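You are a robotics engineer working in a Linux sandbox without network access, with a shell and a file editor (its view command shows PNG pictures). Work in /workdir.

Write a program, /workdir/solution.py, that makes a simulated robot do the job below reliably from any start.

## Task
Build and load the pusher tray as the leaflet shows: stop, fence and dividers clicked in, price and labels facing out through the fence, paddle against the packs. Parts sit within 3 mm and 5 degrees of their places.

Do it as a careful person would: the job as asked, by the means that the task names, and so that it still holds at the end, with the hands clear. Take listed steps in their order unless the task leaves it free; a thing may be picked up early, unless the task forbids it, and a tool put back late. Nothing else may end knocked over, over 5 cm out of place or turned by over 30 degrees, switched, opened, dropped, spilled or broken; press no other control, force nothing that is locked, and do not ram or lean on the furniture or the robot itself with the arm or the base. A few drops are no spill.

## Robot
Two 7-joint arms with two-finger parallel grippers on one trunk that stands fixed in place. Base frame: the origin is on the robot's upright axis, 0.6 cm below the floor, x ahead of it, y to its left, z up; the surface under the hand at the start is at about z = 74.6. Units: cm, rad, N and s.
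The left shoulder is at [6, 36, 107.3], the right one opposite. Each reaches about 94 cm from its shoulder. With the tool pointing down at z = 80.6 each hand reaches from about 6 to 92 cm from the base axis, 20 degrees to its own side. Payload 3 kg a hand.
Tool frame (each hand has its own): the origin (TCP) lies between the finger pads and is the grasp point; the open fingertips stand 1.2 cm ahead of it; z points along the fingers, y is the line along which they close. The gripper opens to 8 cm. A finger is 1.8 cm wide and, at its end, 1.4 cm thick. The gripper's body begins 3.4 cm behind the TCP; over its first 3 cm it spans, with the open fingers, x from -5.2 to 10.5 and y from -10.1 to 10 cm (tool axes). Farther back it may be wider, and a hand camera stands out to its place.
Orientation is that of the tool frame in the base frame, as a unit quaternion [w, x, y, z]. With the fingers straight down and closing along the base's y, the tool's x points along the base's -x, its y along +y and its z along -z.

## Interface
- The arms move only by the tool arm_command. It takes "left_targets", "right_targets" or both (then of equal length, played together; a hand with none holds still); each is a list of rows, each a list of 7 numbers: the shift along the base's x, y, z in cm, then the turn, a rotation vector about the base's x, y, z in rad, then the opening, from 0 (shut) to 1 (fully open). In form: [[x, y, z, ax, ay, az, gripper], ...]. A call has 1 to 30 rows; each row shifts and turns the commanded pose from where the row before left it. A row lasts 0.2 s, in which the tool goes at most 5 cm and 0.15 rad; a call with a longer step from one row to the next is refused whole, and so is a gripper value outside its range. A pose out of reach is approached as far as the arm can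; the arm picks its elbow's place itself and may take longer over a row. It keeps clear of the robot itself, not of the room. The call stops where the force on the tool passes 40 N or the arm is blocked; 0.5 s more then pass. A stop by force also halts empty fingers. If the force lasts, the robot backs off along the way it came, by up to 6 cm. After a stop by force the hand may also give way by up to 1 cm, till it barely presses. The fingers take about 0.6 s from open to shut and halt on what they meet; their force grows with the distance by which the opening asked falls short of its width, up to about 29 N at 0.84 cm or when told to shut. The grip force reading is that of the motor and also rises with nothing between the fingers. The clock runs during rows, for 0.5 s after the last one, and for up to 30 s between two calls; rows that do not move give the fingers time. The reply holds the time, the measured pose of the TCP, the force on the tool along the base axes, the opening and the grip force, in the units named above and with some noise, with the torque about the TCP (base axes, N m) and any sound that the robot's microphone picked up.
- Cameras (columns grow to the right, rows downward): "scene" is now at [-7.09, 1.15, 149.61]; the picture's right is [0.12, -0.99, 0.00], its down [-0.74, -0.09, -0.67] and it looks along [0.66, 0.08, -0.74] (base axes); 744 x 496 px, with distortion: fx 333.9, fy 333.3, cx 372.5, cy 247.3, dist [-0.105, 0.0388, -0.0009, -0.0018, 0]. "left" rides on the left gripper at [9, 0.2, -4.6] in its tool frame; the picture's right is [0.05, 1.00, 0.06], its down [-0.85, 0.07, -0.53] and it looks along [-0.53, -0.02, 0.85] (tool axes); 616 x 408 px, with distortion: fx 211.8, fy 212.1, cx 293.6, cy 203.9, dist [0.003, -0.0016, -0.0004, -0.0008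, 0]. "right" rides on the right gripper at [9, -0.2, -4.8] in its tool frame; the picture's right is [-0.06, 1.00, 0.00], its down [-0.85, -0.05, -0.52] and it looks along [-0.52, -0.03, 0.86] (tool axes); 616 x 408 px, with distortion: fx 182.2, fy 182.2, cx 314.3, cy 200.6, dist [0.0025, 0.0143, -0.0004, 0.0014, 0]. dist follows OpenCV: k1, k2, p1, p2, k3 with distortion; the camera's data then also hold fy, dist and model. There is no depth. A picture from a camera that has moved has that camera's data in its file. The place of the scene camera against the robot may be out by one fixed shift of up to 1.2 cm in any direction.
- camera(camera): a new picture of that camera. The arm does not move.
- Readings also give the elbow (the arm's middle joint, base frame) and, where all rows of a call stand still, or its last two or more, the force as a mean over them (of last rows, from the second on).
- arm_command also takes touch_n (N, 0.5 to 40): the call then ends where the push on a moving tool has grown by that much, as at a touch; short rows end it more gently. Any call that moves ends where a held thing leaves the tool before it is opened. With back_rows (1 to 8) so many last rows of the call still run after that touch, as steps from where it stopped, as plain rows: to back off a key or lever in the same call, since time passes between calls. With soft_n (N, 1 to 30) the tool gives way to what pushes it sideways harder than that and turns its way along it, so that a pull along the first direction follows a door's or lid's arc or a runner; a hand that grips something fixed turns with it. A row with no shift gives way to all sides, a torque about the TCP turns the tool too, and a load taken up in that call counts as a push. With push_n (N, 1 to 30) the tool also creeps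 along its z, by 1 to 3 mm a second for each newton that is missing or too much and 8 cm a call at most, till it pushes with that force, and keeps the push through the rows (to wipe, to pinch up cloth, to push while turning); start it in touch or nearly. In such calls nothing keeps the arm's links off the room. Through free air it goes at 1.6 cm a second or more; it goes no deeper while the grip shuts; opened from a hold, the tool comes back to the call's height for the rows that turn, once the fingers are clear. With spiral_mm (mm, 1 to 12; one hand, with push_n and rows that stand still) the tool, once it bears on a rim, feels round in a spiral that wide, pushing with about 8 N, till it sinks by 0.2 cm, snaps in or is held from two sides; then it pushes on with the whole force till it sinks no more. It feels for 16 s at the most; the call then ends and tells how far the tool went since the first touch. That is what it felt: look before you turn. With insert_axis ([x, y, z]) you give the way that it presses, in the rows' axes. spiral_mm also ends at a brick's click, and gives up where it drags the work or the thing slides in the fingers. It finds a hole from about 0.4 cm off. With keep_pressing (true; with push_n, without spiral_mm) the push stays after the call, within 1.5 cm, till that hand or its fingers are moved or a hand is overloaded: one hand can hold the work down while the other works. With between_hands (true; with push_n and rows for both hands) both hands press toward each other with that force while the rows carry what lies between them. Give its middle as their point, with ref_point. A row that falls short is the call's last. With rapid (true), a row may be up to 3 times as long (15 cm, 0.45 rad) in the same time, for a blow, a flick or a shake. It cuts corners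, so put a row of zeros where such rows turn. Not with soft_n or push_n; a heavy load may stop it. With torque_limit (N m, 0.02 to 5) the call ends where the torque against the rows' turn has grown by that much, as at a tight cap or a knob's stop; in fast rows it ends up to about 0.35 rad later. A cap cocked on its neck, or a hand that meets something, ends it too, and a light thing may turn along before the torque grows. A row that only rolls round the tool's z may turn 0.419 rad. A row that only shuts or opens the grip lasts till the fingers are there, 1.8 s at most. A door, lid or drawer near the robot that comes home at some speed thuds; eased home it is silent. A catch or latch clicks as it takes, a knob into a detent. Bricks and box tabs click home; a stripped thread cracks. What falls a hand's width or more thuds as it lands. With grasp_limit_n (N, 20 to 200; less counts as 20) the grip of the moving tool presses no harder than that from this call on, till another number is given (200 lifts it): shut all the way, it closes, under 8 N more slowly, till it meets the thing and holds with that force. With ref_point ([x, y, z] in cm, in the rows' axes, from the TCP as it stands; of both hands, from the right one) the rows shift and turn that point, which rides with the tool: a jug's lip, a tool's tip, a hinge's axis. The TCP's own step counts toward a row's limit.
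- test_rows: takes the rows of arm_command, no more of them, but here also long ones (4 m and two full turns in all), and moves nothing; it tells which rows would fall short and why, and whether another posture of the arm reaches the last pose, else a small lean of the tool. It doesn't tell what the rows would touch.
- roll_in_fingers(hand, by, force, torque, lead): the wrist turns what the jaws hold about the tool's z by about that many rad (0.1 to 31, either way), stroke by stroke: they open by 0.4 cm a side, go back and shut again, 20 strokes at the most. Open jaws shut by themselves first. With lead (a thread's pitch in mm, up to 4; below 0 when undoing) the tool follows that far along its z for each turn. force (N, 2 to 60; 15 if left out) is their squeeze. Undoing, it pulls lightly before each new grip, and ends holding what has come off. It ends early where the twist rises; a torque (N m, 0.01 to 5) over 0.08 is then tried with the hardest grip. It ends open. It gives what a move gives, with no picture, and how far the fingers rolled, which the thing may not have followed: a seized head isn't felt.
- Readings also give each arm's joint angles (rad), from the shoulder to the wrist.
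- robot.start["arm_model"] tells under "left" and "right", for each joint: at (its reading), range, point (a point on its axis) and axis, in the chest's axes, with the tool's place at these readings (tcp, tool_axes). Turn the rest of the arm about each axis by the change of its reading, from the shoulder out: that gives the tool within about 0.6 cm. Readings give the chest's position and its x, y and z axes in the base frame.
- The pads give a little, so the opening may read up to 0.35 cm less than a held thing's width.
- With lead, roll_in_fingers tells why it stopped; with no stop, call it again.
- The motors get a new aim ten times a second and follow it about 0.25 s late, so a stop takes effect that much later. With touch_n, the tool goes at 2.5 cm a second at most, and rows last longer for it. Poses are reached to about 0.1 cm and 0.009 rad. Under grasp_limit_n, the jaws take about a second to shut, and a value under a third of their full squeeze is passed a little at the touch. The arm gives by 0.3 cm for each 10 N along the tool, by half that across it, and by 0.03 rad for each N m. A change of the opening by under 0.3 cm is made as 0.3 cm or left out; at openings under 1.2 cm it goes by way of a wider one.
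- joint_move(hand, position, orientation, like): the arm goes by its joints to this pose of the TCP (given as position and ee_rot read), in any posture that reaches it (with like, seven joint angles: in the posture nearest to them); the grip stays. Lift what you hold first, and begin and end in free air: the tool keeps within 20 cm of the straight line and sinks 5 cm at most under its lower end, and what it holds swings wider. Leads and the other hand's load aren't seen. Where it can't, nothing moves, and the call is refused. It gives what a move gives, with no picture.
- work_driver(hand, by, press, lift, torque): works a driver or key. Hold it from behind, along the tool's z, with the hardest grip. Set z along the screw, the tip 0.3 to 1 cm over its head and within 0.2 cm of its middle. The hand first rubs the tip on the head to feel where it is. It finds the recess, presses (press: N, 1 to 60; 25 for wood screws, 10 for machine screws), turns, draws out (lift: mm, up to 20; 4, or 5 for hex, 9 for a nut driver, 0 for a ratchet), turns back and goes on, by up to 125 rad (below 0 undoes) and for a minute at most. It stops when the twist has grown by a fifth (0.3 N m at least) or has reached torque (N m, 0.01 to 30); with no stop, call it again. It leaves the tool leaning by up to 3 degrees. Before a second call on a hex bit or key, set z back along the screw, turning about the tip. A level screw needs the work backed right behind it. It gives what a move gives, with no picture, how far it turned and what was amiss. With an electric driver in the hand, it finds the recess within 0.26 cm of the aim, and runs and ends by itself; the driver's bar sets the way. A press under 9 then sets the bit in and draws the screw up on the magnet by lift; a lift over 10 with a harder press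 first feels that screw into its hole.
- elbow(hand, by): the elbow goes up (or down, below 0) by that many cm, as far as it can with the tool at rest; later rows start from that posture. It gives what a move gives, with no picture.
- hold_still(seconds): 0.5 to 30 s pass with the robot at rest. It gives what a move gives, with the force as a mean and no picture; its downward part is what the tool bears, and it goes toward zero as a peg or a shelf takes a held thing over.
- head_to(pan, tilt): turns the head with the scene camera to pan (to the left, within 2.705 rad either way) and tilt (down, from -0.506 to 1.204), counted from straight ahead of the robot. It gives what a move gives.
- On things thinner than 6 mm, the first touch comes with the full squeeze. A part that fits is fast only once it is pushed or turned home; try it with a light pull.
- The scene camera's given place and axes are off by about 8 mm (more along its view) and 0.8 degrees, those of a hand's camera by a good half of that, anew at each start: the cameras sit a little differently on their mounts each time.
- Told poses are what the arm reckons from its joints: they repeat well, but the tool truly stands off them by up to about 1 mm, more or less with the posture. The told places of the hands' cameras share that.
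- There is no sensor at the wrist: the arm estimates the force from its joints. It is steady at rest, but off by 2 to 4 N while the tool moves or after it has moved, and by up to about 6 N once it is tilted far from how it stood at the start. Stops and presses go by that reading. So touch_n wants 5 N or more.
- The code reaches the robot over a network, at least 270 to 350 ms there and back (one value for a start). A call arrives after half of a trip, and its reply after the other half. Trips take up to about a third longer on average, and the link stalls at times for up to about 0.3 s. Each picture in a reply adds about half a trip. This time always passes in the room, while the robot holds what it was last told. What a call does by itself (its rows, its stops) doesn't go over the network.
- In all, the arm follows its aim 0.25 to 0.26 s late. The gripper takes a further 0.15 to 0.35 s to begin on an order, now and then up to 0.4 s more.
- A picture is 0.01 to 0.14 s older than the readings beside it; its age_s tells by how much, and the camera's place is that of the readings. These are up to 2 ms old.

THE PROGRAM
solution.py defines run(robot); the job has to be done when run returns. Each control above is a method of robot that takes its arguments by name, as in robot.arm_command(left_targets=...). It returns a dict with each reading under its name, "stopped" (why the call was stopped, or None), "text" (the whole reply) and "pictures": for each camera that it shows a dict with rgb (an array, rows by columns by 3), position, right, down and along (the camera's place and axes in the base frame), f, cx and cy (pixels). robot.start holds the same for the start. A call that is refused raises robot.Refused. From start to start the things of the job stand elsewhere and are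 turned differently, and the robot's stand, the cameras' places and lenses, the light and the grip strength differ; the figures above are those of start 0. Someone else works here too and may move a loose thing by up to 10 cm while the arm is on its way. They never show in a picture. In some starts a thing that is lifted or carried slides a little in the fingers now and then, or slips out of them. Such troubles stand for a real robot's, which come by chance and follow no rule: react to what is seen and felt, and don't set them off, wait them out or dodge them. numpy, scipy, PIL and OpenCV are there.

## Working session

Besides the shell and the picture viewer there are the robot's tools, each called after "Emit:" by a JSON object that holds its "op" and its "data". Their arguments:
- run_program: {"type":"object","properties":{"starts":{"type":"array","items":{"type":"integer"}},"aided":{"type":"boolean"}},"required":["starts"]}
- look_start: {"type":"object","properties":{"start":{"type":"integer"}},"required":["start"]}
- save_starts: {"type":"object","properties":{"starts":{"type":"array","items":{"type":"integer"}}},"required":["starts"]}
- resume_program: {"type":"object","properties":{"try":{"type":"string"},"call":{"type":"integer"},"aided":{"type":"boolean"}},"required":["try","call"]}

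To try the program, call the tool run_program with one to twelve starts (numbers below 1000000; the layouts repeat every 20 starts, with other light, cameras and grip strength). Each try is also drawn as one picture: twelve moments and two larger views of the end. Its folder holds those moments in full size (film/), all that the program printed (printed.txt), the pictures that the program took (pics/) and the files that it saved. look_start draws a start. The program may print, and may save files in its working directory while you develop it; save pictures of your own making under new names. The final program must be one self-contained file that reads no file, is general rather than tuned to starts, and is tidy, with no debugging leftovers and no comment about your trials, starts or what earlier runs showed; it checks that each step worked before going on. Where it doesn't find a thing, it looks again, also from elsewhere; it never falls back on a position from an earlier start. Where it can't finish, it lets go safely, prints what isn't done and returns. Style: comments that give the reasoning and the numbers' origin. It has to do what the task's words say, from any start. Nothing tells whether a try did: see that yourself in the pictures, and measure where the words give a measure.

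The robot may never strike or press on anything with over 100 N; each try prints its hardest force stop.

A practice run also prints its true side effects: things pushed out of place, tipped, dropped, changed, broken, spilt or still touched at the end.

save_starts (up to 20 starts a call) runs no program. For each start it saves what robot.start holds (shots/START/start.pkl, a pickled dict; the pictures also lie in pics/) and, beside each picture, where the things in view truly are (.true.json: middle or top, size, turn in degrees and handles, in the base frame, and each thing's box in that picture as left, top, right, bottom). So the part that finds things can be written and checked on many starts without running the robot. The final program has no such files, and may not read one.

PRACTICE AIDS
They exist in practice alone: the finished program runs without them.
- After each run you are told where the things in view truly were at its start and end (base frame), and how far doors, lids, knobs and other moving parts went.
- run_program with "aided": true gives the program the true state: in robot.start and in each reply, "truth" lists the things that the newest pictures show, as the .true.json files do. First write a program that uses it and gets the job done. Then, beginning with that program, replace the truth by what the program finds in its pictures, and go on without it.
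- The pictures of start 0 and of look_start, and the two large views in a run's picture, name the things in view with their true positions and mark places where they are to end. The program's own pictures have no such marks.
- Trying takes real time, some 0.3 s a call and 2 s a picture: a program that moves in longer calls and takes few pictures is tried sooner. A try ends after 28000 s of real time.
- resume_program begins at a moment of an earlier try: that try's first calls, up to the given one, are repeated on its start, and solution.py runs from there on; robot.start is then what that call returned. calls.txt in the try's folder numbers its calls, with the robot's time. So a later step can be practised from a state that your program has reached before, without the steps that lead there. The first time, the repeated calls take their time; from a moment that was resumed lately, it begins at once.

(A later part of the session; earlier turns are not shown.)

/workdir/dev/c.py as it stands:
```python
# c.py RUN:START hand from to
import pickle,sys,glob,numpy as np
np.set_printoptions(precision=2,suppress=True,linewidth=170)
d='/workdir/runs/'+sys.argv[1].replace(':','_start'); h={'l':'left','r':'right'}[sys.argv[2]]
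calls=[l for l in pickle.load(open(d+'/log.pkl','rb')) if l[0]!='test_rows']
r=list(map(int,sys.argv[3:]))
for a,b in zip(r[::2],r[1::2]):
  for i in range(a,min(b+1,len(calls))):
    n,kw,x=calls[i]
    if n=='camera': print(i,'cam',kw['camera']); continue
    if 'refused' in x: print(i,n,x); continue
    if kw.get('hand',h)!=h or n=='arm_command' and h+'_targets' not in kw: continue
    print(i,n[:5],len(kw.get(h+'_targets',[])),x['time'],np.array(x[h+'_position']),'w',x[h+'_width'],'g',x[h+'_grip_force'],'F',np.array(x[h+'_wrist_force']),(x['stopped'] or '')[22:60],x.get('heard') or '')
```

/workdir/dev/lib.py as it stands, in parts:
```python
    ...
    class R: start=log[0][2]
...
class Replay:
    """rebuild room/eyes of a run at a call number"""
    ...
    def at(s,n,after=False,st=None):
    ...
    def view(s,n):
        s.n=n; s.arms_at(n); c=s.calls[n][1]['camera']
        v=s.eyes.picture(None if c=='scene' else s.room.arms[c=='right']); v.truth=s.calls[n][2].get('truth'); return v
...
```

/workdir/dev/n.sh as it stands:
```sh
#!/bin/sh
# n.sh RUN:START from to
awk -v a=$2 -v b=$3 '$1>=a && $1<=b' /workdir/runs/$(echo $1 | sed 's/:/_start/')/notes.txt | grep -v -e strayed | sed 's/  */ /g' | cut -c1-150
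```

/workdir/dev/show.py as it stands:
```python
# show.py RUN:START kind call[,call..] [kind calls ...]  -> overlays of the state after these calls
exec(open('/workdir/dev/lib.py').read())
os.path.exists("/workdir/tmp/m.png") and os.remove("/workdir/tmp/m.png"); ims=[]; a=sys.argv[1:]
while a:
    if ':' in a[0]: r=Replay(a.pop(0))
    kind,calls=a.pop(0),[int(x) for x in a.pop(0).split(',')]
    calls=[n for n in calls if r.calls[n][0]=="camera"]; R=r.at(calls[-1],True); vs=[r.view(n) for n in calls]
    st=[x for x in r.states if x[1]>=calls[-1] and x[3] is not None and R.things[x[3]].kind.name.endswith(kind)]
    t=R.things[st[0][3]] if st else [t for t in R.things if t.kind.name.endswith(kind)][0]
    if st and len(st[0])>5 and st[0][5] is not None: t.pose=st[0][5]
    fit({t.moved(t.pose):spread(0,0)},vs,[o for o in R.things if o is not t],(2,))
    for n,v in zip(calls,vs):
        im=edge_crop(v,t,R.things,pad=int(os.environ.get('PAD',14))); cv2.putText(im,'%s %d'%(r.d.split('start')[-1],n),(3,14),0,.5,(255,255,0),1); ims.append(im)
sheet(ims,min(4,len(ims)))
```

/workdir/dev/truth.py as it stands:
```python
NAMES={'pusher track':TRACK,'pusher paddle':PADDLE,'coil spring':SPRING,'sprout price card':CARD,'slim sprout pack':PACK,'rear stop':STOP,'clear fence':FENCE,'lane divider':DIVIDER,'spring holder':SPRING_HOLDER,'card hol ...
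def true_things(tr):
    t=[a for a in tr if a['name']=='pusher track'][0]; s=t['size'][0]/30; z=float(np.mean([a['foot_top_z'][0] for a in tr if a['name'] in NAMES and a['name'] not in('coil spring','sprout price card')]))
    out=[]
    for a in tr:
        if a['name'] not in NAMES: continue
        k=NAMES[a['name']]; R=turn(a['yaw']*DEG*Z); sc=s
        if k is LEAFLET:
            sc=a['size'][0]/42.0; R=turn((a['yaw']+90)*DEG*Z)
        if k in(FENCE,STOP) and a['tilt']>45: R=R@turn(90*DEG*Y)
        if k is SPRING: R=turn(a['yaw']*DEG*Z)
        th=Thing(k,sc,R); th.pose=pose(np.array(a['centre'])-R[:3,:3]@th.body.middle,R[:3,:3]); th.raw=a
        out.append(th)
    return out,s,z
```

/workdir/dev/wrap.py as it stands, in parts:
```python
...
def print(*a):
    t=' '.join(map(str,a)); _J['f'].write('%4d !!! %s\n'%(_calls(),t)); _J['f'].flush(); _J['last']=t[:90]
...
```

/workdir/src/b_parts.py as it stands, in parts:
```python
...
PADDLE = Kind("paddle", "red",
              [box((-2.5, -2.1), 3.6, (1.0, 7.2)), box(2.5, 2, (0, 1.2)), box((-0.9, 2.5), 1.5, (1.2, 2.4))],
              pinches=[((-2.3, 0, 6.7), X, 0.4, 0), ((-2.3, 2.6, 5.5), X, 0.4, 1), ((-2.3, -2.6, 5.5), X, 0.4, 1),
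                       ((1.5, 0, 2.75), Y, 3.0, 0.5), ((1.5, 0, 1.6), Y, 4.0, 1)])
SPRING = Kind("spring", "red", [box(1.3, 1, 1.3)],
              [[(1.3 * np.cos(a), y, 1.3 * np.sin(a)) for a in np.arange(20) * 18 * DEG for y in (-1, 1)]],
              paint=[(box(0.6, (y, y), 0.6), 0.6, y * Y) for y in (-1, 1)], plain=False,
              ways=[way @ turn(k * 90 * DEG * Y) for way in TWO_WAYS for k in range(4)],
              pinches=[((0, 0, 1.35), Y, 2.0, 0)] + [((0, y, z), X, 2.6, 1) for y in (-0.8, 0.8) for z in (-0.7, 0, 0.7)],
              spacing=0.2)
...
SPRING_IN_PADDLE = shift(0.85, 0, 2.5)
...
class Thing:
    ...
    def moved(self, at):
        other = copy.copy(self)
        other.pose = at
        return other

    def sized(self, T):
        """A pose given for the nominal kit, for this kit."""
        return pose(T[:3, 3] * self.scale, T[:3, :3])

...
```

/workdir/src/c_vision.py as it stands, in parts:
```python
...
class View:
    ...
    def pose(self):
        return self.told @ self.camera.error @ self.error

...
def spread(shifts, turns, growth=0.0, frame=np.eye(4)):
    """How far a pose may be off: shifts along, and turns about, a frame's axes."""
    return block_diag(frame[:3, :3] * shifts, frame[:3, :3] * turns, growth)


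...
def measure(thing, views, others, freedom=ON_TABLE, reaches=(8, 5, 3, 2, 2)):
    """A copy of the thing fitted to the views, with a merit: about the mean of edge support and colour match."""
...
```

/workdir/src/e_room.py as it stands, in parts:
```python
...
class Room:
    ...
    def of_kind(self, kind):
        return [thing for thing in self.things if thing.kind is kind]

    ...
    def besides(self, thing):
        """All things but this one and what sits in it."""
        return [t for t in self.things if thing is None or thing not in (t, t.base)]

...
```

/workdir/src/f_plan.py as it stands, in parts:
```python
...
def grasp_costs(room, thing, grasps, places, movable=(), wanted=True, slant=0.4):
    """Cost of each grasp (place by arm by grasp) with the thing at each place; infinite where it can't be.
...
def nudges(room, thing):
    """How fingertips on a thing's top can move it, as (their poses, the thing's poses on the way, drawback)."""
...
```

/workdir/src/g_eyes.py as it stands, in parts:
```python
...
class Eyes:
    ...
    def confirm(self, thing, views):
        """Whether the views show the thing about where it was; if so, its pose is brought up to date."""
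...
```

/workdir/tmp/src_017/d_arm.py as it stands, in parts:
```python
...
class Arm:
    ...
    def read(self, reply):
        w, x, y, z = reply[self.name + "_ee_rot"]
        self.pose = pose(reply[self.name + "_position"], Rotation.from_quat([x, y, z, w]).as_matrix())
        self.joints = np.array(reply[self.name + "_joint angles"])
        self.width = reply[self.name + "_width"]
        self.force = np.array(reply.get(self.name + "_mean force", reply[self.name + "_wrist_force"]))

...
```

Emit:
{"op": "run_program", "data": {"starts": [0,1,6,7,8,10], "aided": true}}

```text
start 0: the program ran to its end; ended at 1348 s after 709 calls; force stops 0; side effects: none; picture: runs/019_start0/film.png
truly, at the start (base frame, cm): pusher track middle [60.4, -0.3, 75.6], turned -83.0 degrees; pusher paddle middle [78.4, -19.4, 78.1], turned 46.0 degrees; coil spring middle [63.2, -31.2, 76.6], turned 59.0 degrees; sprout price card middle [75.1, 23.2, 77.6], turned -34.0 degrees; slim sprout pack middle [50.5, -27.5, 79.3], turned 103.0 degrees; slim sprout pack middle [60.1, 25.0, 79.3], turned -77.0 degrees; slim sprout pack middle [45.5, 35.7, 79.3], turned -173.0 degrees; rear stop middle [78.8, -30.3, 75.4], turned -10.0 degrees; clear fence middle [44.3, 22.5, 75.2], turned -92.0 degrees; lane divider middle [44.7, -2.6, 77.3], turned -85.0 degrees; lane divider middle [49.3, -5.3, 77.3], turned -93.0 degrees; spring holder middle [63.2, -31.2, 75.4], turned -121.0 degrees; card holder middle [75.0, 23.1, 75.4], turned -34.0 degrees; leaflet middle [91.3, -6.2, 88.7], turned -76.0 degrees
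truly, at the end (base frame, cm): pusher track middle [60.5, -0.4, 75.6], turned -82.0 degrees; pusher paddle middle [60.9, -3.8, 79.3], turned -83.0 degrees; coil spring middle [61.0, -4.5, 78.3], turned 97.0 degrees; sprout price card middle [58.8, 13.1, 79.2], turned -172.0 degrees; slim sprout pack middle [60.4, 0.9, 81.2], turned -173.0 degrees; slim sprout pack middle [59.0, 10.1, 81.2], turned -172.0 degrees; slim sprout pack middle [59.7, 5.4, 81.2], turned -173.0 degrees; rear stop middle [62.0, -11.9, 76.9], turned -83.0 degrees; clear fence middle [58.7, 13.0, 77.4], turned -83.0 degrees; lane divider middle [55.1, 0.1, 77.9], turned -82.0 degrees; lane divider middle [65.6, 1.5, 77.9], turned -82.0 degrees; plum middle [36.9, 89.8, 77.6], turned 3.0 degrees; plum middle [43.6, 91.3, 77.6], turned 93.0 degrees
The tray is built and loaded.

start 1: the program ran to its end; ended at 1367 s after 685 calls; force stops 0; side effects: none; picture: runs/019_start1/film.png
truly, at the start (base frame, cm): pusher track middle [44.3, -5.5, 74.1], turned -81.0 degrees; pusher paddle middle [63.8, -25.8, 76.7], turned -41.0 degrees; coil spring middle [41.6, -30.0, 75.1], turned 99.0 degrees; sprout price card middle [44.5, 21.4, 76.2], turned -74.0 degrees; slim sprout pack middle [56.7, 20.3, 77.8], turned 26.0 degrees; slim sprout pack middle [27.0, -22.2, 77.8], turned -92.0 degrees; slim sprout pack middle [54.1, 33.5, 77.8], turned -99.0 degrees; rear stop middle [52.4, -30.6, 73.9], turned 73.0 degrees; clear fence middle [38.5, 20.0, 73.7], turned 10.0 degrees; lane divider middle [27.5, -4.1, 75.8], turned -95.0 degrees; lane divider middle [32.4, -12.5, 75.8], turned -88.0 degrees; spring holder middle [41.6, -30.0, 73.9], turned -81.0 degrees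; card holder middle [44.4, 21.3, 73.9], turned -74.0 degrees; leaflet middle [74.7, 6.3, 85.7], turned -97.0 degrees
truly, at the end (base frame, cm): pusher track middle [44.4, -5.5, 74.1], turned -81.0 degrees; pusher paddle middle [45.0, -8.9, 77.8], turned -81.0 degrees; coil spring middle [45.1, -9.5, 76.8], turned 99.0 degrees; sprout price card middle [42.2, 7.8, 77.8], turned -172.0 degrees; slim sprout pack middle [42.6, 4.9, 79.7], turned -171.0 degrees; slim sprout pack middle [44.2, -4.3, 79.7], turned -171.0 degrees; slim sprout pack middle [43.4, 0.2, 79.7], turned -171.0 degrees; rear stop middle [46.2, -16.9, 75.4], turned -81.0 degrees; clear fence middle [42.3, 7.8, 75.9], turned -81.0 degrees; lane divider middle [39.0, -5.2, 76.4], turned -81.0 degrees; lane divider middle [49.4, -3.5, 76.4], turned -81.0 degrees; plum middle [40.7, 89.7, 76.1], turned -9.0 degrees; plum middle [47.5, 89.7, 76.1], turned 81.0 degrees
The tray is built and loaded.

start 6: the program ran to its end; ended at 2005 s after 836 calls; force stops 0; side effects: none; picture: runs/019_start6/film.png
truly, at the start (base frame, cm): pusher track middle [56.0, 1.2, 75.1], turned -81.0 degrees; pusher paddle middle [59.6, -26.7, 77.9], turned 53.0 degrees; coil spring middle [45.4, -30.8, 76.2], turned 90.0 degrees; sprout price card middle [52.7, 25.9, 77.4], turned -92.0 degrees; slim sprout pack middle [60.3, 24.8, 79.1], turned 93.0 degrees; slim sprout pack middle [34.5, -29.5, 79.1], turned -90.0 degrees; slim sprout pack middle [53.0, 39.8, 79.1], turned -60.0 degrees; rear stop middle [59.2, -36.0, 74.9], turned 40.0 degrees; clear fence middle [36.3, 19.7, 74.7], turned 153.0 degrees; lane divider middle [37.0, -9.1, 76.9], turned -95.0 degrees; lane divider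 middle [43.7, -0.3, 76.9], turned -85.0 degrees; spring holder middle [45.4, -30.8, 74.9], turned -90.0 degrees; card holder middle [52.5, 25.9, 74.9], turned -92.0 degrees; leaflet middle [81.0, 5.5, 87.1], turned -93.0 degrees
truly, at the end (base frame, cm): pusher track middle [55.9, 1.2, 75.1], turned -80.0 degrees; pusher paddle middle [57.5, -7.6, 79.2], turned -81.0 degrees; coil spring middle [57.6, -8.3, 78.1], turned 99.0 degrees; sprout price card middle [53.4, 15.8, 79.1], turned -170.0 degrees; slim sprout pack middle [69.4, 36.4, 79.1], turned 30.0 degrees; slim sprout pack middle [71.3, -29.8, 76.5], turned 79.0 degrees; slim sprout pack middle [53.0, 39.8, 79.1], turned -60.0 degrees; rear stop middle [58.1, -11.2, 76.5], turned -80.0 degrees; clear fence middle [53.5, 15.8, 77.1], turned 100.0 degrees; lane divider middle [50.0, 1.5, 77.6], turned -80.0 degrees; lane divider middle [61.4, 3.5, 77.6], turned -80.0 degrees
Not done: load the front pack; load the rear pack; load the middle pack; push the paddle a

start 7: the program ran to its end; ended at 2616 s after 879 calls; force stops 0; side effects: none; picture: runs/019_start7/film.png
truly, at the start (base frame, cm): pusher track middle [48.0, -9.2, 74.1], turned -93.0 degrees; pusher paddle middle [51.7, -31.0, 76.8], turned 113.0 degrees; coil spring middle [40.5, -34.7, 75.2], turned 95.0 degrees; sprout price card middle [33.4, -34.8, 76.3], turned -68.0 degrees; slim sprout pack middle [55.5, 12.9, 78.0], turned 0.0 degrees; slim sprout pack middle [49.0, 22.0, 78.0], turned 23.0 degrees; slim sprout pack middle [57.9, 34.4, 78.0], turned -110.0 degrees; rear stop middle [32.6, 16.7, 74.0], turned -120.0 degrees; clear fence middle [60.3, -40.1, 73.7], turned 97.0 degrees; lane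 divider middle [28.0, -13.9, 75.9], turned -91.0 degrees; lane divider middle [32.4, -4.5, 75.9], turned -92.0 degrees; spring holder middle [40.5, -34.7, 74.0], turned -85.0 degrees; leaflet middle [71.5, -5.4, 85.5], turned -92.0 degrees; card holder middle [33.2, -34.8, 74.0], turned -68.0 degrees
truly, at the end (base frame, cm): pusher track middle [48.0, -9.2, 74.1], turned -93.0 degrees; pusher paddle middle [47.8, -12.7, 78.1], turned -93.0 degrees; coil spring middle [47.8, -13.6, 77.0], turned 87.0 degrees; sprout price card middle [33.4, -34.8, 76.3], turned -68.0 degrees; slim sprout pack middle [55.5, 12.9, 78.0], turned 0.0 degrees; slim sprout pack middle [49.0, 22.0, 78.0], turned 23.0 degrees; slim sprout pack middle [57.9, 34.4, 78.0], turned -110.0 degrees; rear stop middle [34.5, -6.2, 74.5], turned 161.0 degrees; clear fence middle [48.8, 5.0, 76.0], turned -93.0 degrees; lane divider middle [12.0, -13.2, 5.1], turned -131.0 degrees; lane divider middle [29.5, -4.3, 73.6], turned -91.0 degrees; plum middle [43.5, 85.4, 76.1], turned -10.0 degrees; plum middle [50.3, 85.4, 76.1], turned 81.0 degrees
Not done: click the stop in; put the price card in; leave the card's holder where it was;

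start 8: the program ran to its end; ended at 1218 s after 700 calls; force stops 0; side effects: none; picture: runs/019_start8/film.png
truly, at the start (base frame, cm): pusher track middle [51.4, 3.5, 74.0], turned -93.0 degrees; pusher paddle middle [60.3, -15.4, 76.4], turned -35.0 degrees; coil spring middle [50.5, -25.3, 74.9], turned 88.0 degrees; sprout price card middle [39.4, -25.3, 75.9], turned -120.0 degrees; slim sprout pack middle [74.4, 28.4, 77.5], turned 124.0 degrees; slim sprout pack middle [53.6, 25.0, 77.5], turned 88.0 degrees; slim sprout pack middle [60.0, 40.9, 77.5], turned 44.0 degrees; rear stop middle [38.9, 28.1, 73.8], turned 40.0 degrees; clear fence middle [58.1, -42.2, 73.6], turned 41.0 degrees; lane divider middle [34.5, 5.6, 75.6], turned -101.0 degrees; lane divider middle [39.8, 1.1, 75.6], turned -83.0 degrees; spring holder middle [50.5, -25.3, 73.8], turned -92.0 degrees; card holder middle [39.2, -25.2, 73.8], turned -120.0 degrees; leaflet middle [82.3, -3.4, 86.7], turned -98.0 degrees
truly, at the end (base frame, cm): pusher track middle [51.4, 3.5, 74.0], turned -93.0 degrees; pusher paddle middle [51.3, 0.3, 77.5], turned -93.0 degrees; coil spring middle [51.2, -0.3, 76.6], turned 87.0 degrees; sprout price card middle [39.4, -25.3, 75.9], turned -120.0 degrees; slim sprout pack middle [74.4, 28.4, 77.5], turned 124.0 degrees; slim sprout pack middle [53.6, 25.0, 77.5], turned 88.0 degrees; slim sprout pack middle [60.0, 40.9, 77.5], turned 44.0 degrees; rear stop middle [38.9, 28.1, 73.8], turned 40.0 degrees; clear fence middle [58.1, -42.2, 73.6], turned 41.0 degrees; lane divider middle [34.5, 5.6, 75.6], turned -101.0 degrees; lane divider middle [39.8, 1.1, 75.6], turned -83.0 degrees
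Not done: put the spring in; click the fence in; click the stop in; put the price card in;

start 10: the program ran to its end; ended at 1852 s after 770 calls; force stops 0; side effects: pt divider1 on the floor; pt divider1 was dropped, not set down; pt divider0 was dropped, not set down; picture: runs/019_start10/film.png
truly, at the start (base frame, cm): pusher track middle [64.5, 7.7, 75.4], turned -86.0 degrees; pusher paddle middle [77.0, 27.0, 77.9], turned 5.0 degrees; coil spring middle [63.4, -25.2, 76.4], turned 84.0 degrees; sprout price card middle [62.9, 33.8, 77.4], turned -137.0 degrees; slim sprout pack middle [73.0, -17.0, 79.0], turned -135.0 degrees; slim sprout pack middle [55.7, 45.7, 79.0], turned -133.0 degrees; slim sprout pack middle [54.8, -19.0, 79.0], turned -65.0 degrees; rear stop middle [74.1, -36.8, 75.3], turned -112.0 degrees; clear fence middle [46.6, 23.4, 75.1], turned 100.0 degrees; lane divider middle [50.2, -2.9, 77.1], turned -97.0 degrees; lane divider middle [54.7, 3.0, 77.1], turned -89.0 degrees; spring holder middle [63.4, -25.2, 75.3], turned -96.0 degrees; card holder middle [63.0, 33.7, 75.3], turned -137.0 degrees
truly, at the end (base frame, cm): pusher track middle [64.5, 7.8, 75.4], turned -86.0 degrees; pusher paddle middle [64.8, 4.5, 79.1], turned -87.0 degrees; coil spring middle [64.8, 3.8, 78.1], turned 95.0 degrees; sprout price card middle [63.5, 20.9, 79.0], turned -176.0 degrees; slim sprout pack middle [73.0, -17.0, 79.0], turned -135.0 degrees; slim sprout pack middle [55.7, 45.7, 79.0], turned -133.0 degrees; slim sprout pack middle [89.0, -23.1, 79.0], turned -180.0 degrees; rear stop middle [65.3, -3.5, 76.7], turned 94.0 degrees; clear fence middle [63.5, 20.9, 77.2], turned 94.0 degrees; lane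 divider middle [69.6, 9.3, 77.7], turned -86.0 degrees
Not done: click the second divider in; push the paddle back; load the front pack; load the
```

```bash
cd /workdir && cat > dev/tr.sh <<'E'
#!/bin/sh
# tr.sh RUN : troubles, compact
for d in /workdir/runs/$1_*; do echo "== ${d##*start}: $(grep '!!!' $d/notes.txt | sed 's/!!! //; s/Trouble: //; s/the //g; s/  */ /g; s/there is no way to take \(.*\) to its place.*/no way \1/; s/stopped in row.*held thing left.*/REAL DROP/; s/\(Not done: [^;]*\).*/\1/' | grep -v 'injected drop' | cut -c1-${2:-70} | paste -sd';')"; done
E
sh dev/tr.sh 019
```

```text
== 0:  186 fence does not sit in fingers as planned; 218 INJECT fence [58.6 13.1 89.3]; 370 INJECT divider [65.6 1.5 86.8]; 421 INJECT divider [55.1 0.2 78.9]; 432 divider does not go into its seat; 536 INJECT pack [ 50.5 -27.6 82.8]; 539 pack has slipped out of fingers; 674 The tray is built and loaded.
== 1:  137 INJECT fence [32.3 11.2 81.4]; 163 no way fence; 255 INJECT stop [ 52.3 -30.7 83.3]; 400 INJECT divider [39.1 -5.2 79.4]; 495 INJECT pack [44.9 -8.5 88.6]; 557 INJECT pack [54. 33.6 81.3]; 560 pack has slipped out of fingers; 652 The tray is built and loaded.
== 10:  118 INJECT spring [64.8 3.9 85.8]; 168 no way spring; 257 spring does not sit in fingers as planned; 326 INJECT fence [46.6 23.5 87.5]; 457 INJECT stop [65.3 -3.4 79.4]; 461 stop has slipped out of fingers; 533 INJECT divider [ 46. -8. 102.]; 579 INJECT divider [46.3 -7.8 88.5]; 656 no hand can get at divider; 669 no hand can get at divider; 678 no hand can get at divider; 686 no hand can get at divider; 695 no hand can get at divider; 703 no hand can get at divider; 711 no hand can get at divider; 719 no hand can get at divider; 727 no hand can get at divider; 735 no hand can get at divider; 737 Not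 done: click second divider in
== 6:  55 INJECT paddle [ 59.4 -26.7 81.3]; 58 paddle has slipped out of fingers; 134 INJECT pack [62.2 -1.2 94.9]; 240 INJECT fence [53.5 15.7 93.2]; 284 INJECT stop [ 59.4 -35.9 91.5]; 311 no way pack; 330 no way pack; 402 INJECT pack [69. 35.7 81.1]; 406 something lies where pack was to be set down; 467 INJECT divider [61.4 3.5 80.7]; 534 INJECT divider [50.1 1.6 80.7]; 624 no way pack; 644 no way pack; 662 no way pack; 681 no way pack; 699 no way pack; 718 no way pack; 736 no way pack; 755 no way pack; 773 no way pack; 792 no way pack; 795 Not done: load front pack
== 7:  59 stopped (right hand): held thing left tool; commanded pose is now ; 133 INJECT spring [ 40.5 -34.6 78.7]; 136 spring has slipped out of fingers; 172 spring does not sit in fingers as planned; 309 INJECT stop [43.2 -9.2 88. ]; 390 divider is nowhere to be seen; 449 divider is nowhere to be seen; 508 divider is nowhere to be seen; 567 divider is nowhere to be seen; 626 divider is nowhere to be seen; 685 divider is nowhere to be seen; 744 divider is nowhere to be seen; 803 divider is nowhere to be seen; 862 divider is nowhere to be seen; 863 Not done: click stop in
== 8:  56 INJECT paddle [ 60.3 -15.5 79.8]; 59 paddle has slipped out of fingers; 163 INJECT spring [51.2 -0.5 79.7]; 173 spring has slipped out of fingers; 235 spring is nowhere to be seen; 292 spring is nowhere to be seen; 349 spring is nowhere to be seen; 406 spring is nowhere to be seen; 463 spring is nowhere to be seen; 520 spring is nowhere to be seen; 577 spring is nowhere to be seen; 634 spring is nowhere to be seen; 691 spring is nowhere to be seen; 693 Not done: put spring in
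```

```bash
cd /workdir; sh dev/n.sh 019:6 284 345 | grep -v 'confirm' | cut -c1-100; sh dev/n.sh 019:6 600 665 | grep -v 'confirm [^p]' | cut -c1-100; python dev/c.py 019:6 r 618 624 640 644;  python dev/c.py 019:6 l 618 624 640 644
```

```text
 284 !!! INJECT stop [ 59.4 -35.9 91.5]
 287 !!! Trouble: injected drop
 303 682 search stop sup 0.84 mer 0.88 err(-0.01 -0.02 0.02|0 t90) 
 303 682 plan stop 12.07 -1.00 1.00 1.00
 303 682 reach pack 20.02
 308 710 touch -0.05 0.00 0.03
 309 712 nudged pack 0.00 4.00 0.00 -1.70 2.40 6.80
 311 !!! Trouble: there is no way to take the pack to its place as it lies
 322 733 search pack sup 0.58 mer 0.73 err(0.20 0.02 0.04|180 t90) 
 322 733 plan stop 13.21 -1.00 0.00 1.00
 322 733 reach pack 14.73
 327 775 touch 0.02 -0.01 0.00
 328 779 nudged pack 0.00 14.00 0.00 -2.90 0.00 7.20
 330 !!! Trouble: there is no way to take the pack to its place as it lies
 341 798 search pack sup 0.57 mer 0.75 err(-0.04 0.17 0.04|180 t90) 
 341 798 plan stop 3.30 -1.00 1.00 0.00
 601 1400 confirm paddle sup 0.80 moved 0.16 0.1 err(-0.06 0.00 -0.08|0 t0) 0.85 0.00
 601 1400 pushed paddle 2.50 2.90 -0.90 0.40 1.10
 604 1404 confirm paddle sup 0.81 moved 0.02 0.0 err(-0.02 0.07 -0.09|0 t0) 0.82 0.00
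 604 1404 pushed paddle 2.60 0.38 -1.10 0.40 2.00
 607 1406 confirm paddle sup 0.82 moved 0.01 0.0 err(-0.08 0.07 -0.10|0 t0) 0.81 0.00
 607 1406 pushed paddle 0.38 0.08 -0.60 -0.10 1.50
 610 1408 confirm paddle sup 0.82 moved 0.01 0.0 err(-0.07 0.07 -0.10|0 t0) 0.81 0.00
 610 1408 pushed paddle 0.08 -0.01 -0.80 0.20 1.20
 615 1414 confirm paddle sup 0.81 moved 0.03 0.0 err(-0.07 0.07 -0.11|0 t0) 0.89 0.00
 615 1414 check paddle 1.00 0.09 0.00
 615 1414 STEP load_front_pack 398.96
 615 1414 reach pack 12.36
 621 1428 touch -0.02 -0.04 -0.01
 622 1432 nudged pack 0.00 14.00 0.00 1.10 1.40 6.90
 624 !!! Trouble: there is no way to take the pack to its place as it lies
 635 1452 search pack sup 0.59 mer 0.72 err(0.02 0.09 0.01|90 t90) 
 635 1452 reach pack 12.26
 641 1494 touch 0.01 -0.04 0.03
 642 1496 nudged pack 0.00 4.00 0.00 -2.20 -4.20 10.70
 644 !!! Trouble: there is no way to take the pack to its place as it lies
 654 1515 search pack sup 0.53 mer 0.77 err(-0.13 0.13 0.05|180 t90) 
 654 1515 reach pack 12.23
 659 1556 touch -0.01 -0.02 0.00
 660 1558 nudged pack 0.00 4.00 0.00 2.80 0.40 7.40
 662 !!! Trouble: there is no way to take the pack to its place as it lies
618 arm_c 6 1421.1 [ 78.18 -23.19  82.78] w 0.0 g 27.8 F [-0.6  0.   1.5]  
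619 arm_c 6 1423.6 [ 78.13 -23.29  80.58] w 0.0 g 28.0 F [-1.1 -1.4  2. ]  
620 arm_c 10 1426.1 [ 78.21 -23.24  80.2 ] w 0.0 g 27.9 F [ 0.5 -1.3  1.5] t hand): the force on the tool changed 
621 arm_c 7 1427.8 [ 78.14 -23.27  80.2 ] w 0.0 g 27.8 F [ 0.1 -1.2  1.9] t hand): the force on the tool changed 
622 arm_c 15 1431.6 [ 67.56 -32.09  80.21] w 0.0 g 28.1 F [1.1 1.4 6.9]  
623 arm_c 4 1433.2 [ 67.36 -32.19  82.78] w 0.0 g 28.1 F [ 0.2 -0.2  0.3]  
624 arm_c 2 1434.4 [ 67.31 -32.2   86.79] w 0.0 g 27.4 F [ 0.1 -0.2  1.4]  
640 arm_c 11 1492.0 [ 67.6  -32.24  80.19] w 0.0 g 27.6 F [-0.6 -0.7  1.5] t hand): the force on the tool changed 
641 arm_c 7 1493.6 [ 67.63 -32.25  80.2 ] w 0.0 g 27.8 F [-0.9 -0.7  0.8] t hand): the force on the tool changed 
642 arm_c 8 1496.0 [ 70.64 -29.78  80.2 ] w 0.0 g 27.5 F [-2.2 -4.2 10.7]  
643 arm_c 4 1497.6 [ 70.57 -29.62  82.78] w 0.0 g 27.9 F [ 0.4 -1.5  0.8]  
644 arm_c 2 1498.8 [ 70.6  -29.61  86.84] w 0.0 g 28.2 F [ 1.  -0.8  0.3]  
```

```bash
cd /workdir && sh dev/n.sh 019:10 118 300 | grep -v 'confirm\|weigh' | cut -c1-100; echo ...; sh dev/n.sh 019:10 510 660 | grep -v 'confirm\|weigh' | cut -c1-100
```

```text
 118 !!! INJECT spring [64.8 3.9 85.8]
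 121 !!! Trouble: injected drop
 137 282 search spring sup 0.65 mer 0.72 err(0.03 0.05 0.01|91 t180) 
 149 311 search divider sup 0.70 mer 0.81 err(0.07 0.23 -0.87|94 t76) 
 160 363 search divider sup 0.51 mer 0.75 err(-0.03 -0.04 -0.09|94 t93) 
 160 363 reach spring 38.41
 165 403 touch -0.02 0.04 0.11
 166 406 nudged spring 0.00 8.00 0.00 -0.10 2.60 9.60
 168 !!! Trouble: there is no way to take the spring to its place as it lies
 178 426 search spring sup 0.73 mer 0.77 err(0.05 0.08 0.02|90 t180) 
 178 426 plan spring 16.53 1.00 0.00 1.00
 178 426 plan pack 0.48 -1.00 1.00 0.00
 185 457 grip pack 0.00 4.41 4.39 -0.01 0.08 -0.05
 194 474 load pack sup 0.73 moved 0.13 0.9 err(0.15 0.05 0.01|1 t0) 0.72 0.00
 198 485 down pack 0.02
 201 489 plan spring 10.47 -1.00 0.00 0.00
 212 514 grip spring 0.00 2.36 2.48 0.06 0.04 0.06
 221 530 load spring sup 0.67 moved 0.07 0.1 err(-0.01 0.09 -0.11|0 t90) 0.67 0.00
 225 539 down spring -0.07
 230 549 plan spring 1.45 1.00 1.00 0.00
 240 572 grip spring 0.00 1.82 1.91 0.02 0.05 -0.09
 257 605 load spring sup 0.62 moved 0.64 0.1 err(0.02 -0.10 0.60|1 t90) 0.52 0.82
 257 !!! Trouble: the spring does not sit in the fingers as planned
 257 605 plan spring 5.69 1.00 0.00 0.00
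 265 624 load spring sup 0.70 moved 0.63 0.4 err(-0.06 0.08 0.00|1 t90) 0.47 0.00
 269 634 down spring -0.01
 272 638 plan spring 1.45 1.00 1.00 0.00
 282 658 grip spring 0.00 1.82 1.91 -0.03 -0.02 -0.06
 300 693 load spring sup 0.57 moved 0.07 0.2 err(-0.06 0.12 -0.04|0 t90) 0.58 0.82
...
 515 1143 lower price card 0.00 -0.03 -0.01 0.09 1.00
 520 1147 check price card 1.00 0.09 0.01
 520 1147 STEP put_holder_back 235.82
 520 1147 STEP click_in 235.83
 520 1147 plan divider 7.95 -1.00 0.00 0.00
 530 1174 grip divider 0.00 5.05 5.15 0.01 0.02 0.32
 533 !!! INJECT divider [ 46. -8. 102.]
 536 !!! Trouble: injected drop
 568 1247 search divider sup 0.19 mer 0.52 err(8.28 72.25 2.02|77 t93) 
 568 1247 plan divider 7.90 -1.00 0.00 0.00
 577 1294 grip divider 0.00 5.05 5.15 -0.08 0.05 0.36
 579 !!! INJECT divider [46.3 -7.8 88.5]
 582 !!! Trouble: injected drop
 597 1327 search divider sup 0.66 mer 0.84 err(0.07 0.03 -0.03|94 t93) 
 597 1327 plan divider 7.21 -1.00 0.00 0.00
 606 1380 grip divider 0.00 5.05 5.15 0.01 -0.05 0.28
 613 1391 load divider sup 0.64 moved 0.23 1.0 err(-0.03 0.22 -0.00|1 t1) 0.64 0.00
 617 1403 grip divider 0.00 0.65 0.57 0.01 0.05 -0.09
 619 1407 plan divider 0.39 1.00 1.00 0.00
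 629 1426 load divider sup 0.69 moved 0.86 13.6 err(0.03 -0.01 0.08|14 t14) 0.25 0.88
 639 1447 lower divider 0.00 0.01 -0.02 0.25 1.00
 642 1452 reach divider 0.25
 649 1466 touch -0.01 -0.03 0.24
 654 1471 pressed divider 1.00 -4.20 1.50 18.40 0.00 -0.03 -0.12
 656 1474 STEP click_in 345.59
 656 1474 reach divider inf
 656 !!! Trouble: no hand can get at the divider
```

```bash
cd /workdir && cat > tmp/t32.py <<'E'
exec(open('/workdir/dev/lib.py').read())
r=Replay('019:6')
for n in (303,322,615,635,654):
    st=[x for x in r.states if x[1]==n and x[2]=='reach'][0]; R=r.at(n,st=st); th=R.things[st[3]]
    print(n,th.middle,th.pose[:3,2])
    for g,path,dr in nudges(R,th):
        c=grasp_costs(R,th,g,path,[],slant=.7)
        print('  ',round(dr,1),c.min(axis=(1,2)),c.max(axis=0).min())
E
OMP_NUM_THREADS=1 python tmp/t32.py; python dev/c.py 019:10 l 118 130 | head; python - <<'E'
import cv2,glob
fs=sorted(glob.glob('/workdir/runs/019_start6/film/*.png')); print([f.split('/')[-1] for f in fs][-4:])
E
```

```text
303 [ 61.89 -20.02  76.52] [-0.98  0.2  -0.  ]
   0 [0.21 0.12 0.09 0.13 0.3   inf  inf  inf  inf] inf
   8.0 [0.2  0.12 0.09 0.13 0.24 0.55 1.43 3.08  inf] inf
   19.8 [0.09 0.09 0.09 0.09 0.09 0.09 0.09 0.09] 0.09367094045181049
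   19.8 [0.09 0.09 0.09 0.09 0.09 0.09 0.09 0.09] 0.09367094045181049
   20.2 [0.09 0.09 0.09 0.09 0.09 0.09 0.09 0.09] 0.09367094045181049
   20.2 [0.09 0.09 0.09 0.09 0.09 0.09 0.09 0.09] 0.09367094045181049
322 [ 64.3  -23.38  76.54] [-0.98  0.19  0.  ]
   0 [0.79 0.12 0.1  0.21  inf  inf  inf  inf  inf] inf
   8.0 [0.2  0.12 0.09 0.13 0.23 0.44 0.98 2.25 4.29] inf
   14.3 [0.09 0.09 0.09 0.09 0.1  0.12 0.12 0.15] 0.1476860040389546
   15.7 [0.09 0.09 0.09 0.09 0.09 0.09 0.09 0.09] 0.09360437490106518
   16.9 [0.09 0.09 0.09 0.09 0.09 0.09 0.09 0.1 ] 0.09544858028121718
   17.0 [0.09 0.09 0.09 0.09 0.09 0.09 0.09 0.09] 0.09360437490106518
615 [ 78.16 -23.23  76.54] [-0.98  0.19 -0.  ]
   0 [inf inf inf inf inf inf inf inf inf] inf
   8.0 [ inf  inf  inf 0.24 0.56 0.8  0.68 1.3  2.46] inf
   12.0 [0.16 0.1  0.09 0.09 0.09 0.09 0.09 0.09] 0.1560326920850742
   12.3 [0.16 0.12 0.1  0.09 0.09 0.09 0.09 0.09] 0.1560326920850742
   12.6 [0.16 0.14 0.12 0.11 0.1  0.09 0.09 0.09] 0.1560326920850742
   13.3 [0.16 0.11 0.09 0.09 0.09 0.09 0.09 0.09] 0.1560326920850742
635 [ 67.62 -32.21  76.51] [ 0.98 -0.19 -0.  ]
   0 [0.2  0.12 0.09 0.36 2.42 0.9  0.73 1.35 2.62] inf
   8.0 [0.78 0.12 0.09 0.13 0.23  inf  inf  inf  inf] inf
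   12.0 [0.09 0.09 0.09 0.09 0.09 0.09 0.09 0.09] 0.09375061133818315
   12.0 [0.09 0.09 0.09 0.09 0.09 0.09 0.09 0.09] 0.09375061133818315
   12.0 [0.09 0.09 0.09 0.09 0.09 0.09 0.09 0.09] 0.09375061133818315
   12.0 [0.09 0.09 0.09 0.09 0.09 0.09 0.09 0.09] 0.09375061133818315
654 [ 70.57 -29.57  76.55] [-0.98  0.19 -0.  ]
   0 [0.47 0.12 0.09 0.13 0.55  inf  inf  inf  inf] inf
   8.0 [0.2  0.12 0.09 0.2  1.75 0.67 0.72 1.36 2.59] inf
   12.0 [0.09 0.09 0.09 0.09 0.09 0.09 0.09 0.09] 0.09360118177883754
   12.0 [0.09 0.09 0.09 0.09 0.09 0.09 0.09 0.09] 0.09360118177883754
   12.0 [0.09 0.09 0.09 0.09 0.09 0.09 0.09 0.09] 0.09360118177883754
   12.0 [0.09 0.09 0.09 0.09 0.09 0.09 0.09 0.09] 0.09360118177883754
121 hold_ 0 255.8 [ 37.98  62.05 109.98] w 0.0 g 28.3 F [1.5 0.7 0.6]  
122 arm_c 1 257.3 [ 37.97  61.95 109.98] w 1.48 g 0.0 F [1.4 1.1 0.4]  
127 arm_c 1 267.4 [ 37.99  62.01 110.  ] w 7.98 g 0.0 F [0.2 0.1 2.2]  
128 joint 0 269.5 [ 58.81  43.37 104.78] w 7.98 g 0.1 F [0.7 0.1 0. ]  
129 joint 0 271.4 [64.19 10.67 94.54] w 7.98 g 0.1 F [ 1.3  1.2 -0.4]  
130 cam left
['08_1168s.png', '09_1381s.png', '10_1762s.png', '11_2005s.png']
```

```bash
cd /workdir && sh dev/n.sh 019:0 165 215 | grep -v confirm | cut -c1-100; sh dev/n.sh 019:7 150 175 | grep -v confirm| cut -c1-100; sh dev/n.sh 019:10 245 257 | grep weigh | cut -c1-100; sh dev/n.sh 019:0 415 450 | grep -v confirm | cut -c1-100; grep -h ' weigh ' runs/019_*/notes.txt | sed 's/price card/card/' | awk '{c[$4" "$NF]++} END{for(k in c) print k,c[k]}' | sort | paste -sd';'
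cat > tmp/t33.py <<'E'
exec(open('/workdir/dev/lib.py').read())
for d,rs in (('019:8',[(173,188),(188,200),(235,246)]),('019:10',[(121,137),(168,178)])):
    r=Replay(d)
    for a,b in rs:
        R=r.at(b); vs=[r.view(n) for n in range(a+1,b+1) if r.calls[n][0]=='camera']; sp=R.of_kind(SPRING)[0]; pd=R.of_kind(PADDLE)[0]
        r.eyes.confirm(pd,vs)
        m=measure(sp.moved(pd.pose@sp.sized(SPRING_IN_PADDLE)),vs,R.besides(sp),spread(.1,.01),(4,3,2)); print(d,len(vs),m.support,m.merit)
E
OMP_NUM_THREADS=1 python tmp/t33.py
```

```text
 167 345 plan fence 3.15 -1.00 1.00 0.00
 176 364 grip fence 0.00 1.18 1.18 0.00 -0.01 0.11
 184 379 weigh fence sup 0.51 moved 1.54 0.9 err(-2.47 -0.32 0.02|1 t0) 0.21 0.51 2.00
 186 384 weigh fence sup 0.59 moved 2.40 0.2 err(-1.40 -0.23 -0.07|0 t0) 0.19 0.59 3.00
 186 384 load fence sup 0.60 moved 2.44 0.2 err(-1.38 -0.22 -0.04|0 t0) 0.19 0.84
 186 !!! Trouble: the fence does not sit in the fingers as planned
 186 384 plan fence 5.57 -1.00 0.00 0.00
 196 409 weigh fence sup 0.78 moved 1.22 1.0 err(0.06 -0.18 0.04|1 t1) 0.54 0.78 2.00
 198 415 weigh fence sup 0.78 moved 1.26 0.8 err(0.05 -0.08 0.08|1 t1) 0.63 0.78 3.00
 198 415 load fence sup 0.78 moved 1.25 0.9 err(0.05 -0.08 0.08|1 t1) 0.63 0.00
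 202 424 down fence -0.02
 205 428 plan fence 1.61 -1.00 1.00 0.00
 215 448 grip fence 0.00 1.18 1.18 -0.08 -0.06 0.03
 158 364 grip spring 0.00 1.99 2.06 0.04 -0.05 0.00
 163 372 weigh spring sup 0.51 moved 1.23 0.3 err(0.05 1.53 0.63|1 t91) 0.43 0.51 2.00
 167 382 weigh spring sup 0.53 moved 0.15 0.1 err(0.02 0.41 -0.13|0 t91) 0.53 0.51 3.00
 172 394 weigh spring sup 0.50 moved 1.26 0.1 err(0.01 -0.29 0.77|1 t91) 0.48 0.50 4.00
 172 394 load spring sup 0.50 moved 1.24 0.2 err(0.02 -0.27 0.77|1 t91) 0.48 0.87
 172 !!! Trouble: the spring does not sit in the fingers as planned
 172 394 plan spring 5.44 1.00 0.00 0.00
 247 585 weigh spring sup 0.53 moved 0.03 0.1 err(0.04 0.19 0.02|1 t90) 0.53 0.53 2.00
 252 595 weigh spring sup 0.53 moved 0.09 0.2 err(0.02 0.22 0.03|1 t90) 0.53 0.53 3.00
 257 605 weigh spring sup 0.56 moved 0.69 0.1 err(0.01 -0.14 0.64|1 t90) 0.52 0.56 4.00
 419 880 weigh divider sup 0.67 moved 0.03 0.4 err(0.02 -0.05 0.05|0 t0) 0.67 0.61 2.00
 419 880 load divider sup 0.67 moved 0.04 0.4 err(0.01 -0.05 0.06|0 t0) 0.67 0.92
 421 !!! INJECT divider [55.1 0.2 78.9]
 431 900 lower divider 0.00 0.01 -0.01 1.13 1.00
 432 !!! Trouble: the divider does not go into its seat
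 433 903 plan divider 0.42 -1.00 1.00 0.00
 437 906 weigh divider sup 0.64 moved 0.69 0.3 err(-0.02 -0.01 0.28|1 t1) 0.64 0.59 2.00
 437 906 load divider sup 0.64 moved 0.81 0.4 err(-0.04 -0.05 0.15|1 t1) 0.64 0.92
 446 922 lower divider 0.00 -0.04 0.01 0.26 1.00
 449 926 reach divider 0.28
card 2.00 4;card 3.00 1;divider 2.00 7;divider 3.00 1;fence 2.00 10;fence 3.00 2;pack 2.00 8;pack 3.00 1;pack 4.00 1;paddle 2.00 6;spring 2.00 11;spring 3.00 6;spring 4.00 3;stop 2.00 6;stop 3.00 2;stop 4.00 1
019:8 5 0.5536959659813077 0.27684798299065383
019:8 4 0.5458067825226712 0.2729033912613356
019:8 5 0.5663431217772894 0.2831715608886447
019:10 4 0.5303815679342324 0.2651907839671162
019:10 4 0.3812011363552836 0.1906005681776418
```

```bash
cd /workdir && OMP_NUM_THREADS=1 PAD=14 python dev/show.py 019:7 spring 162,163,167,172 019:10 spring 246,247,252,257
```

```text
(no output)
```

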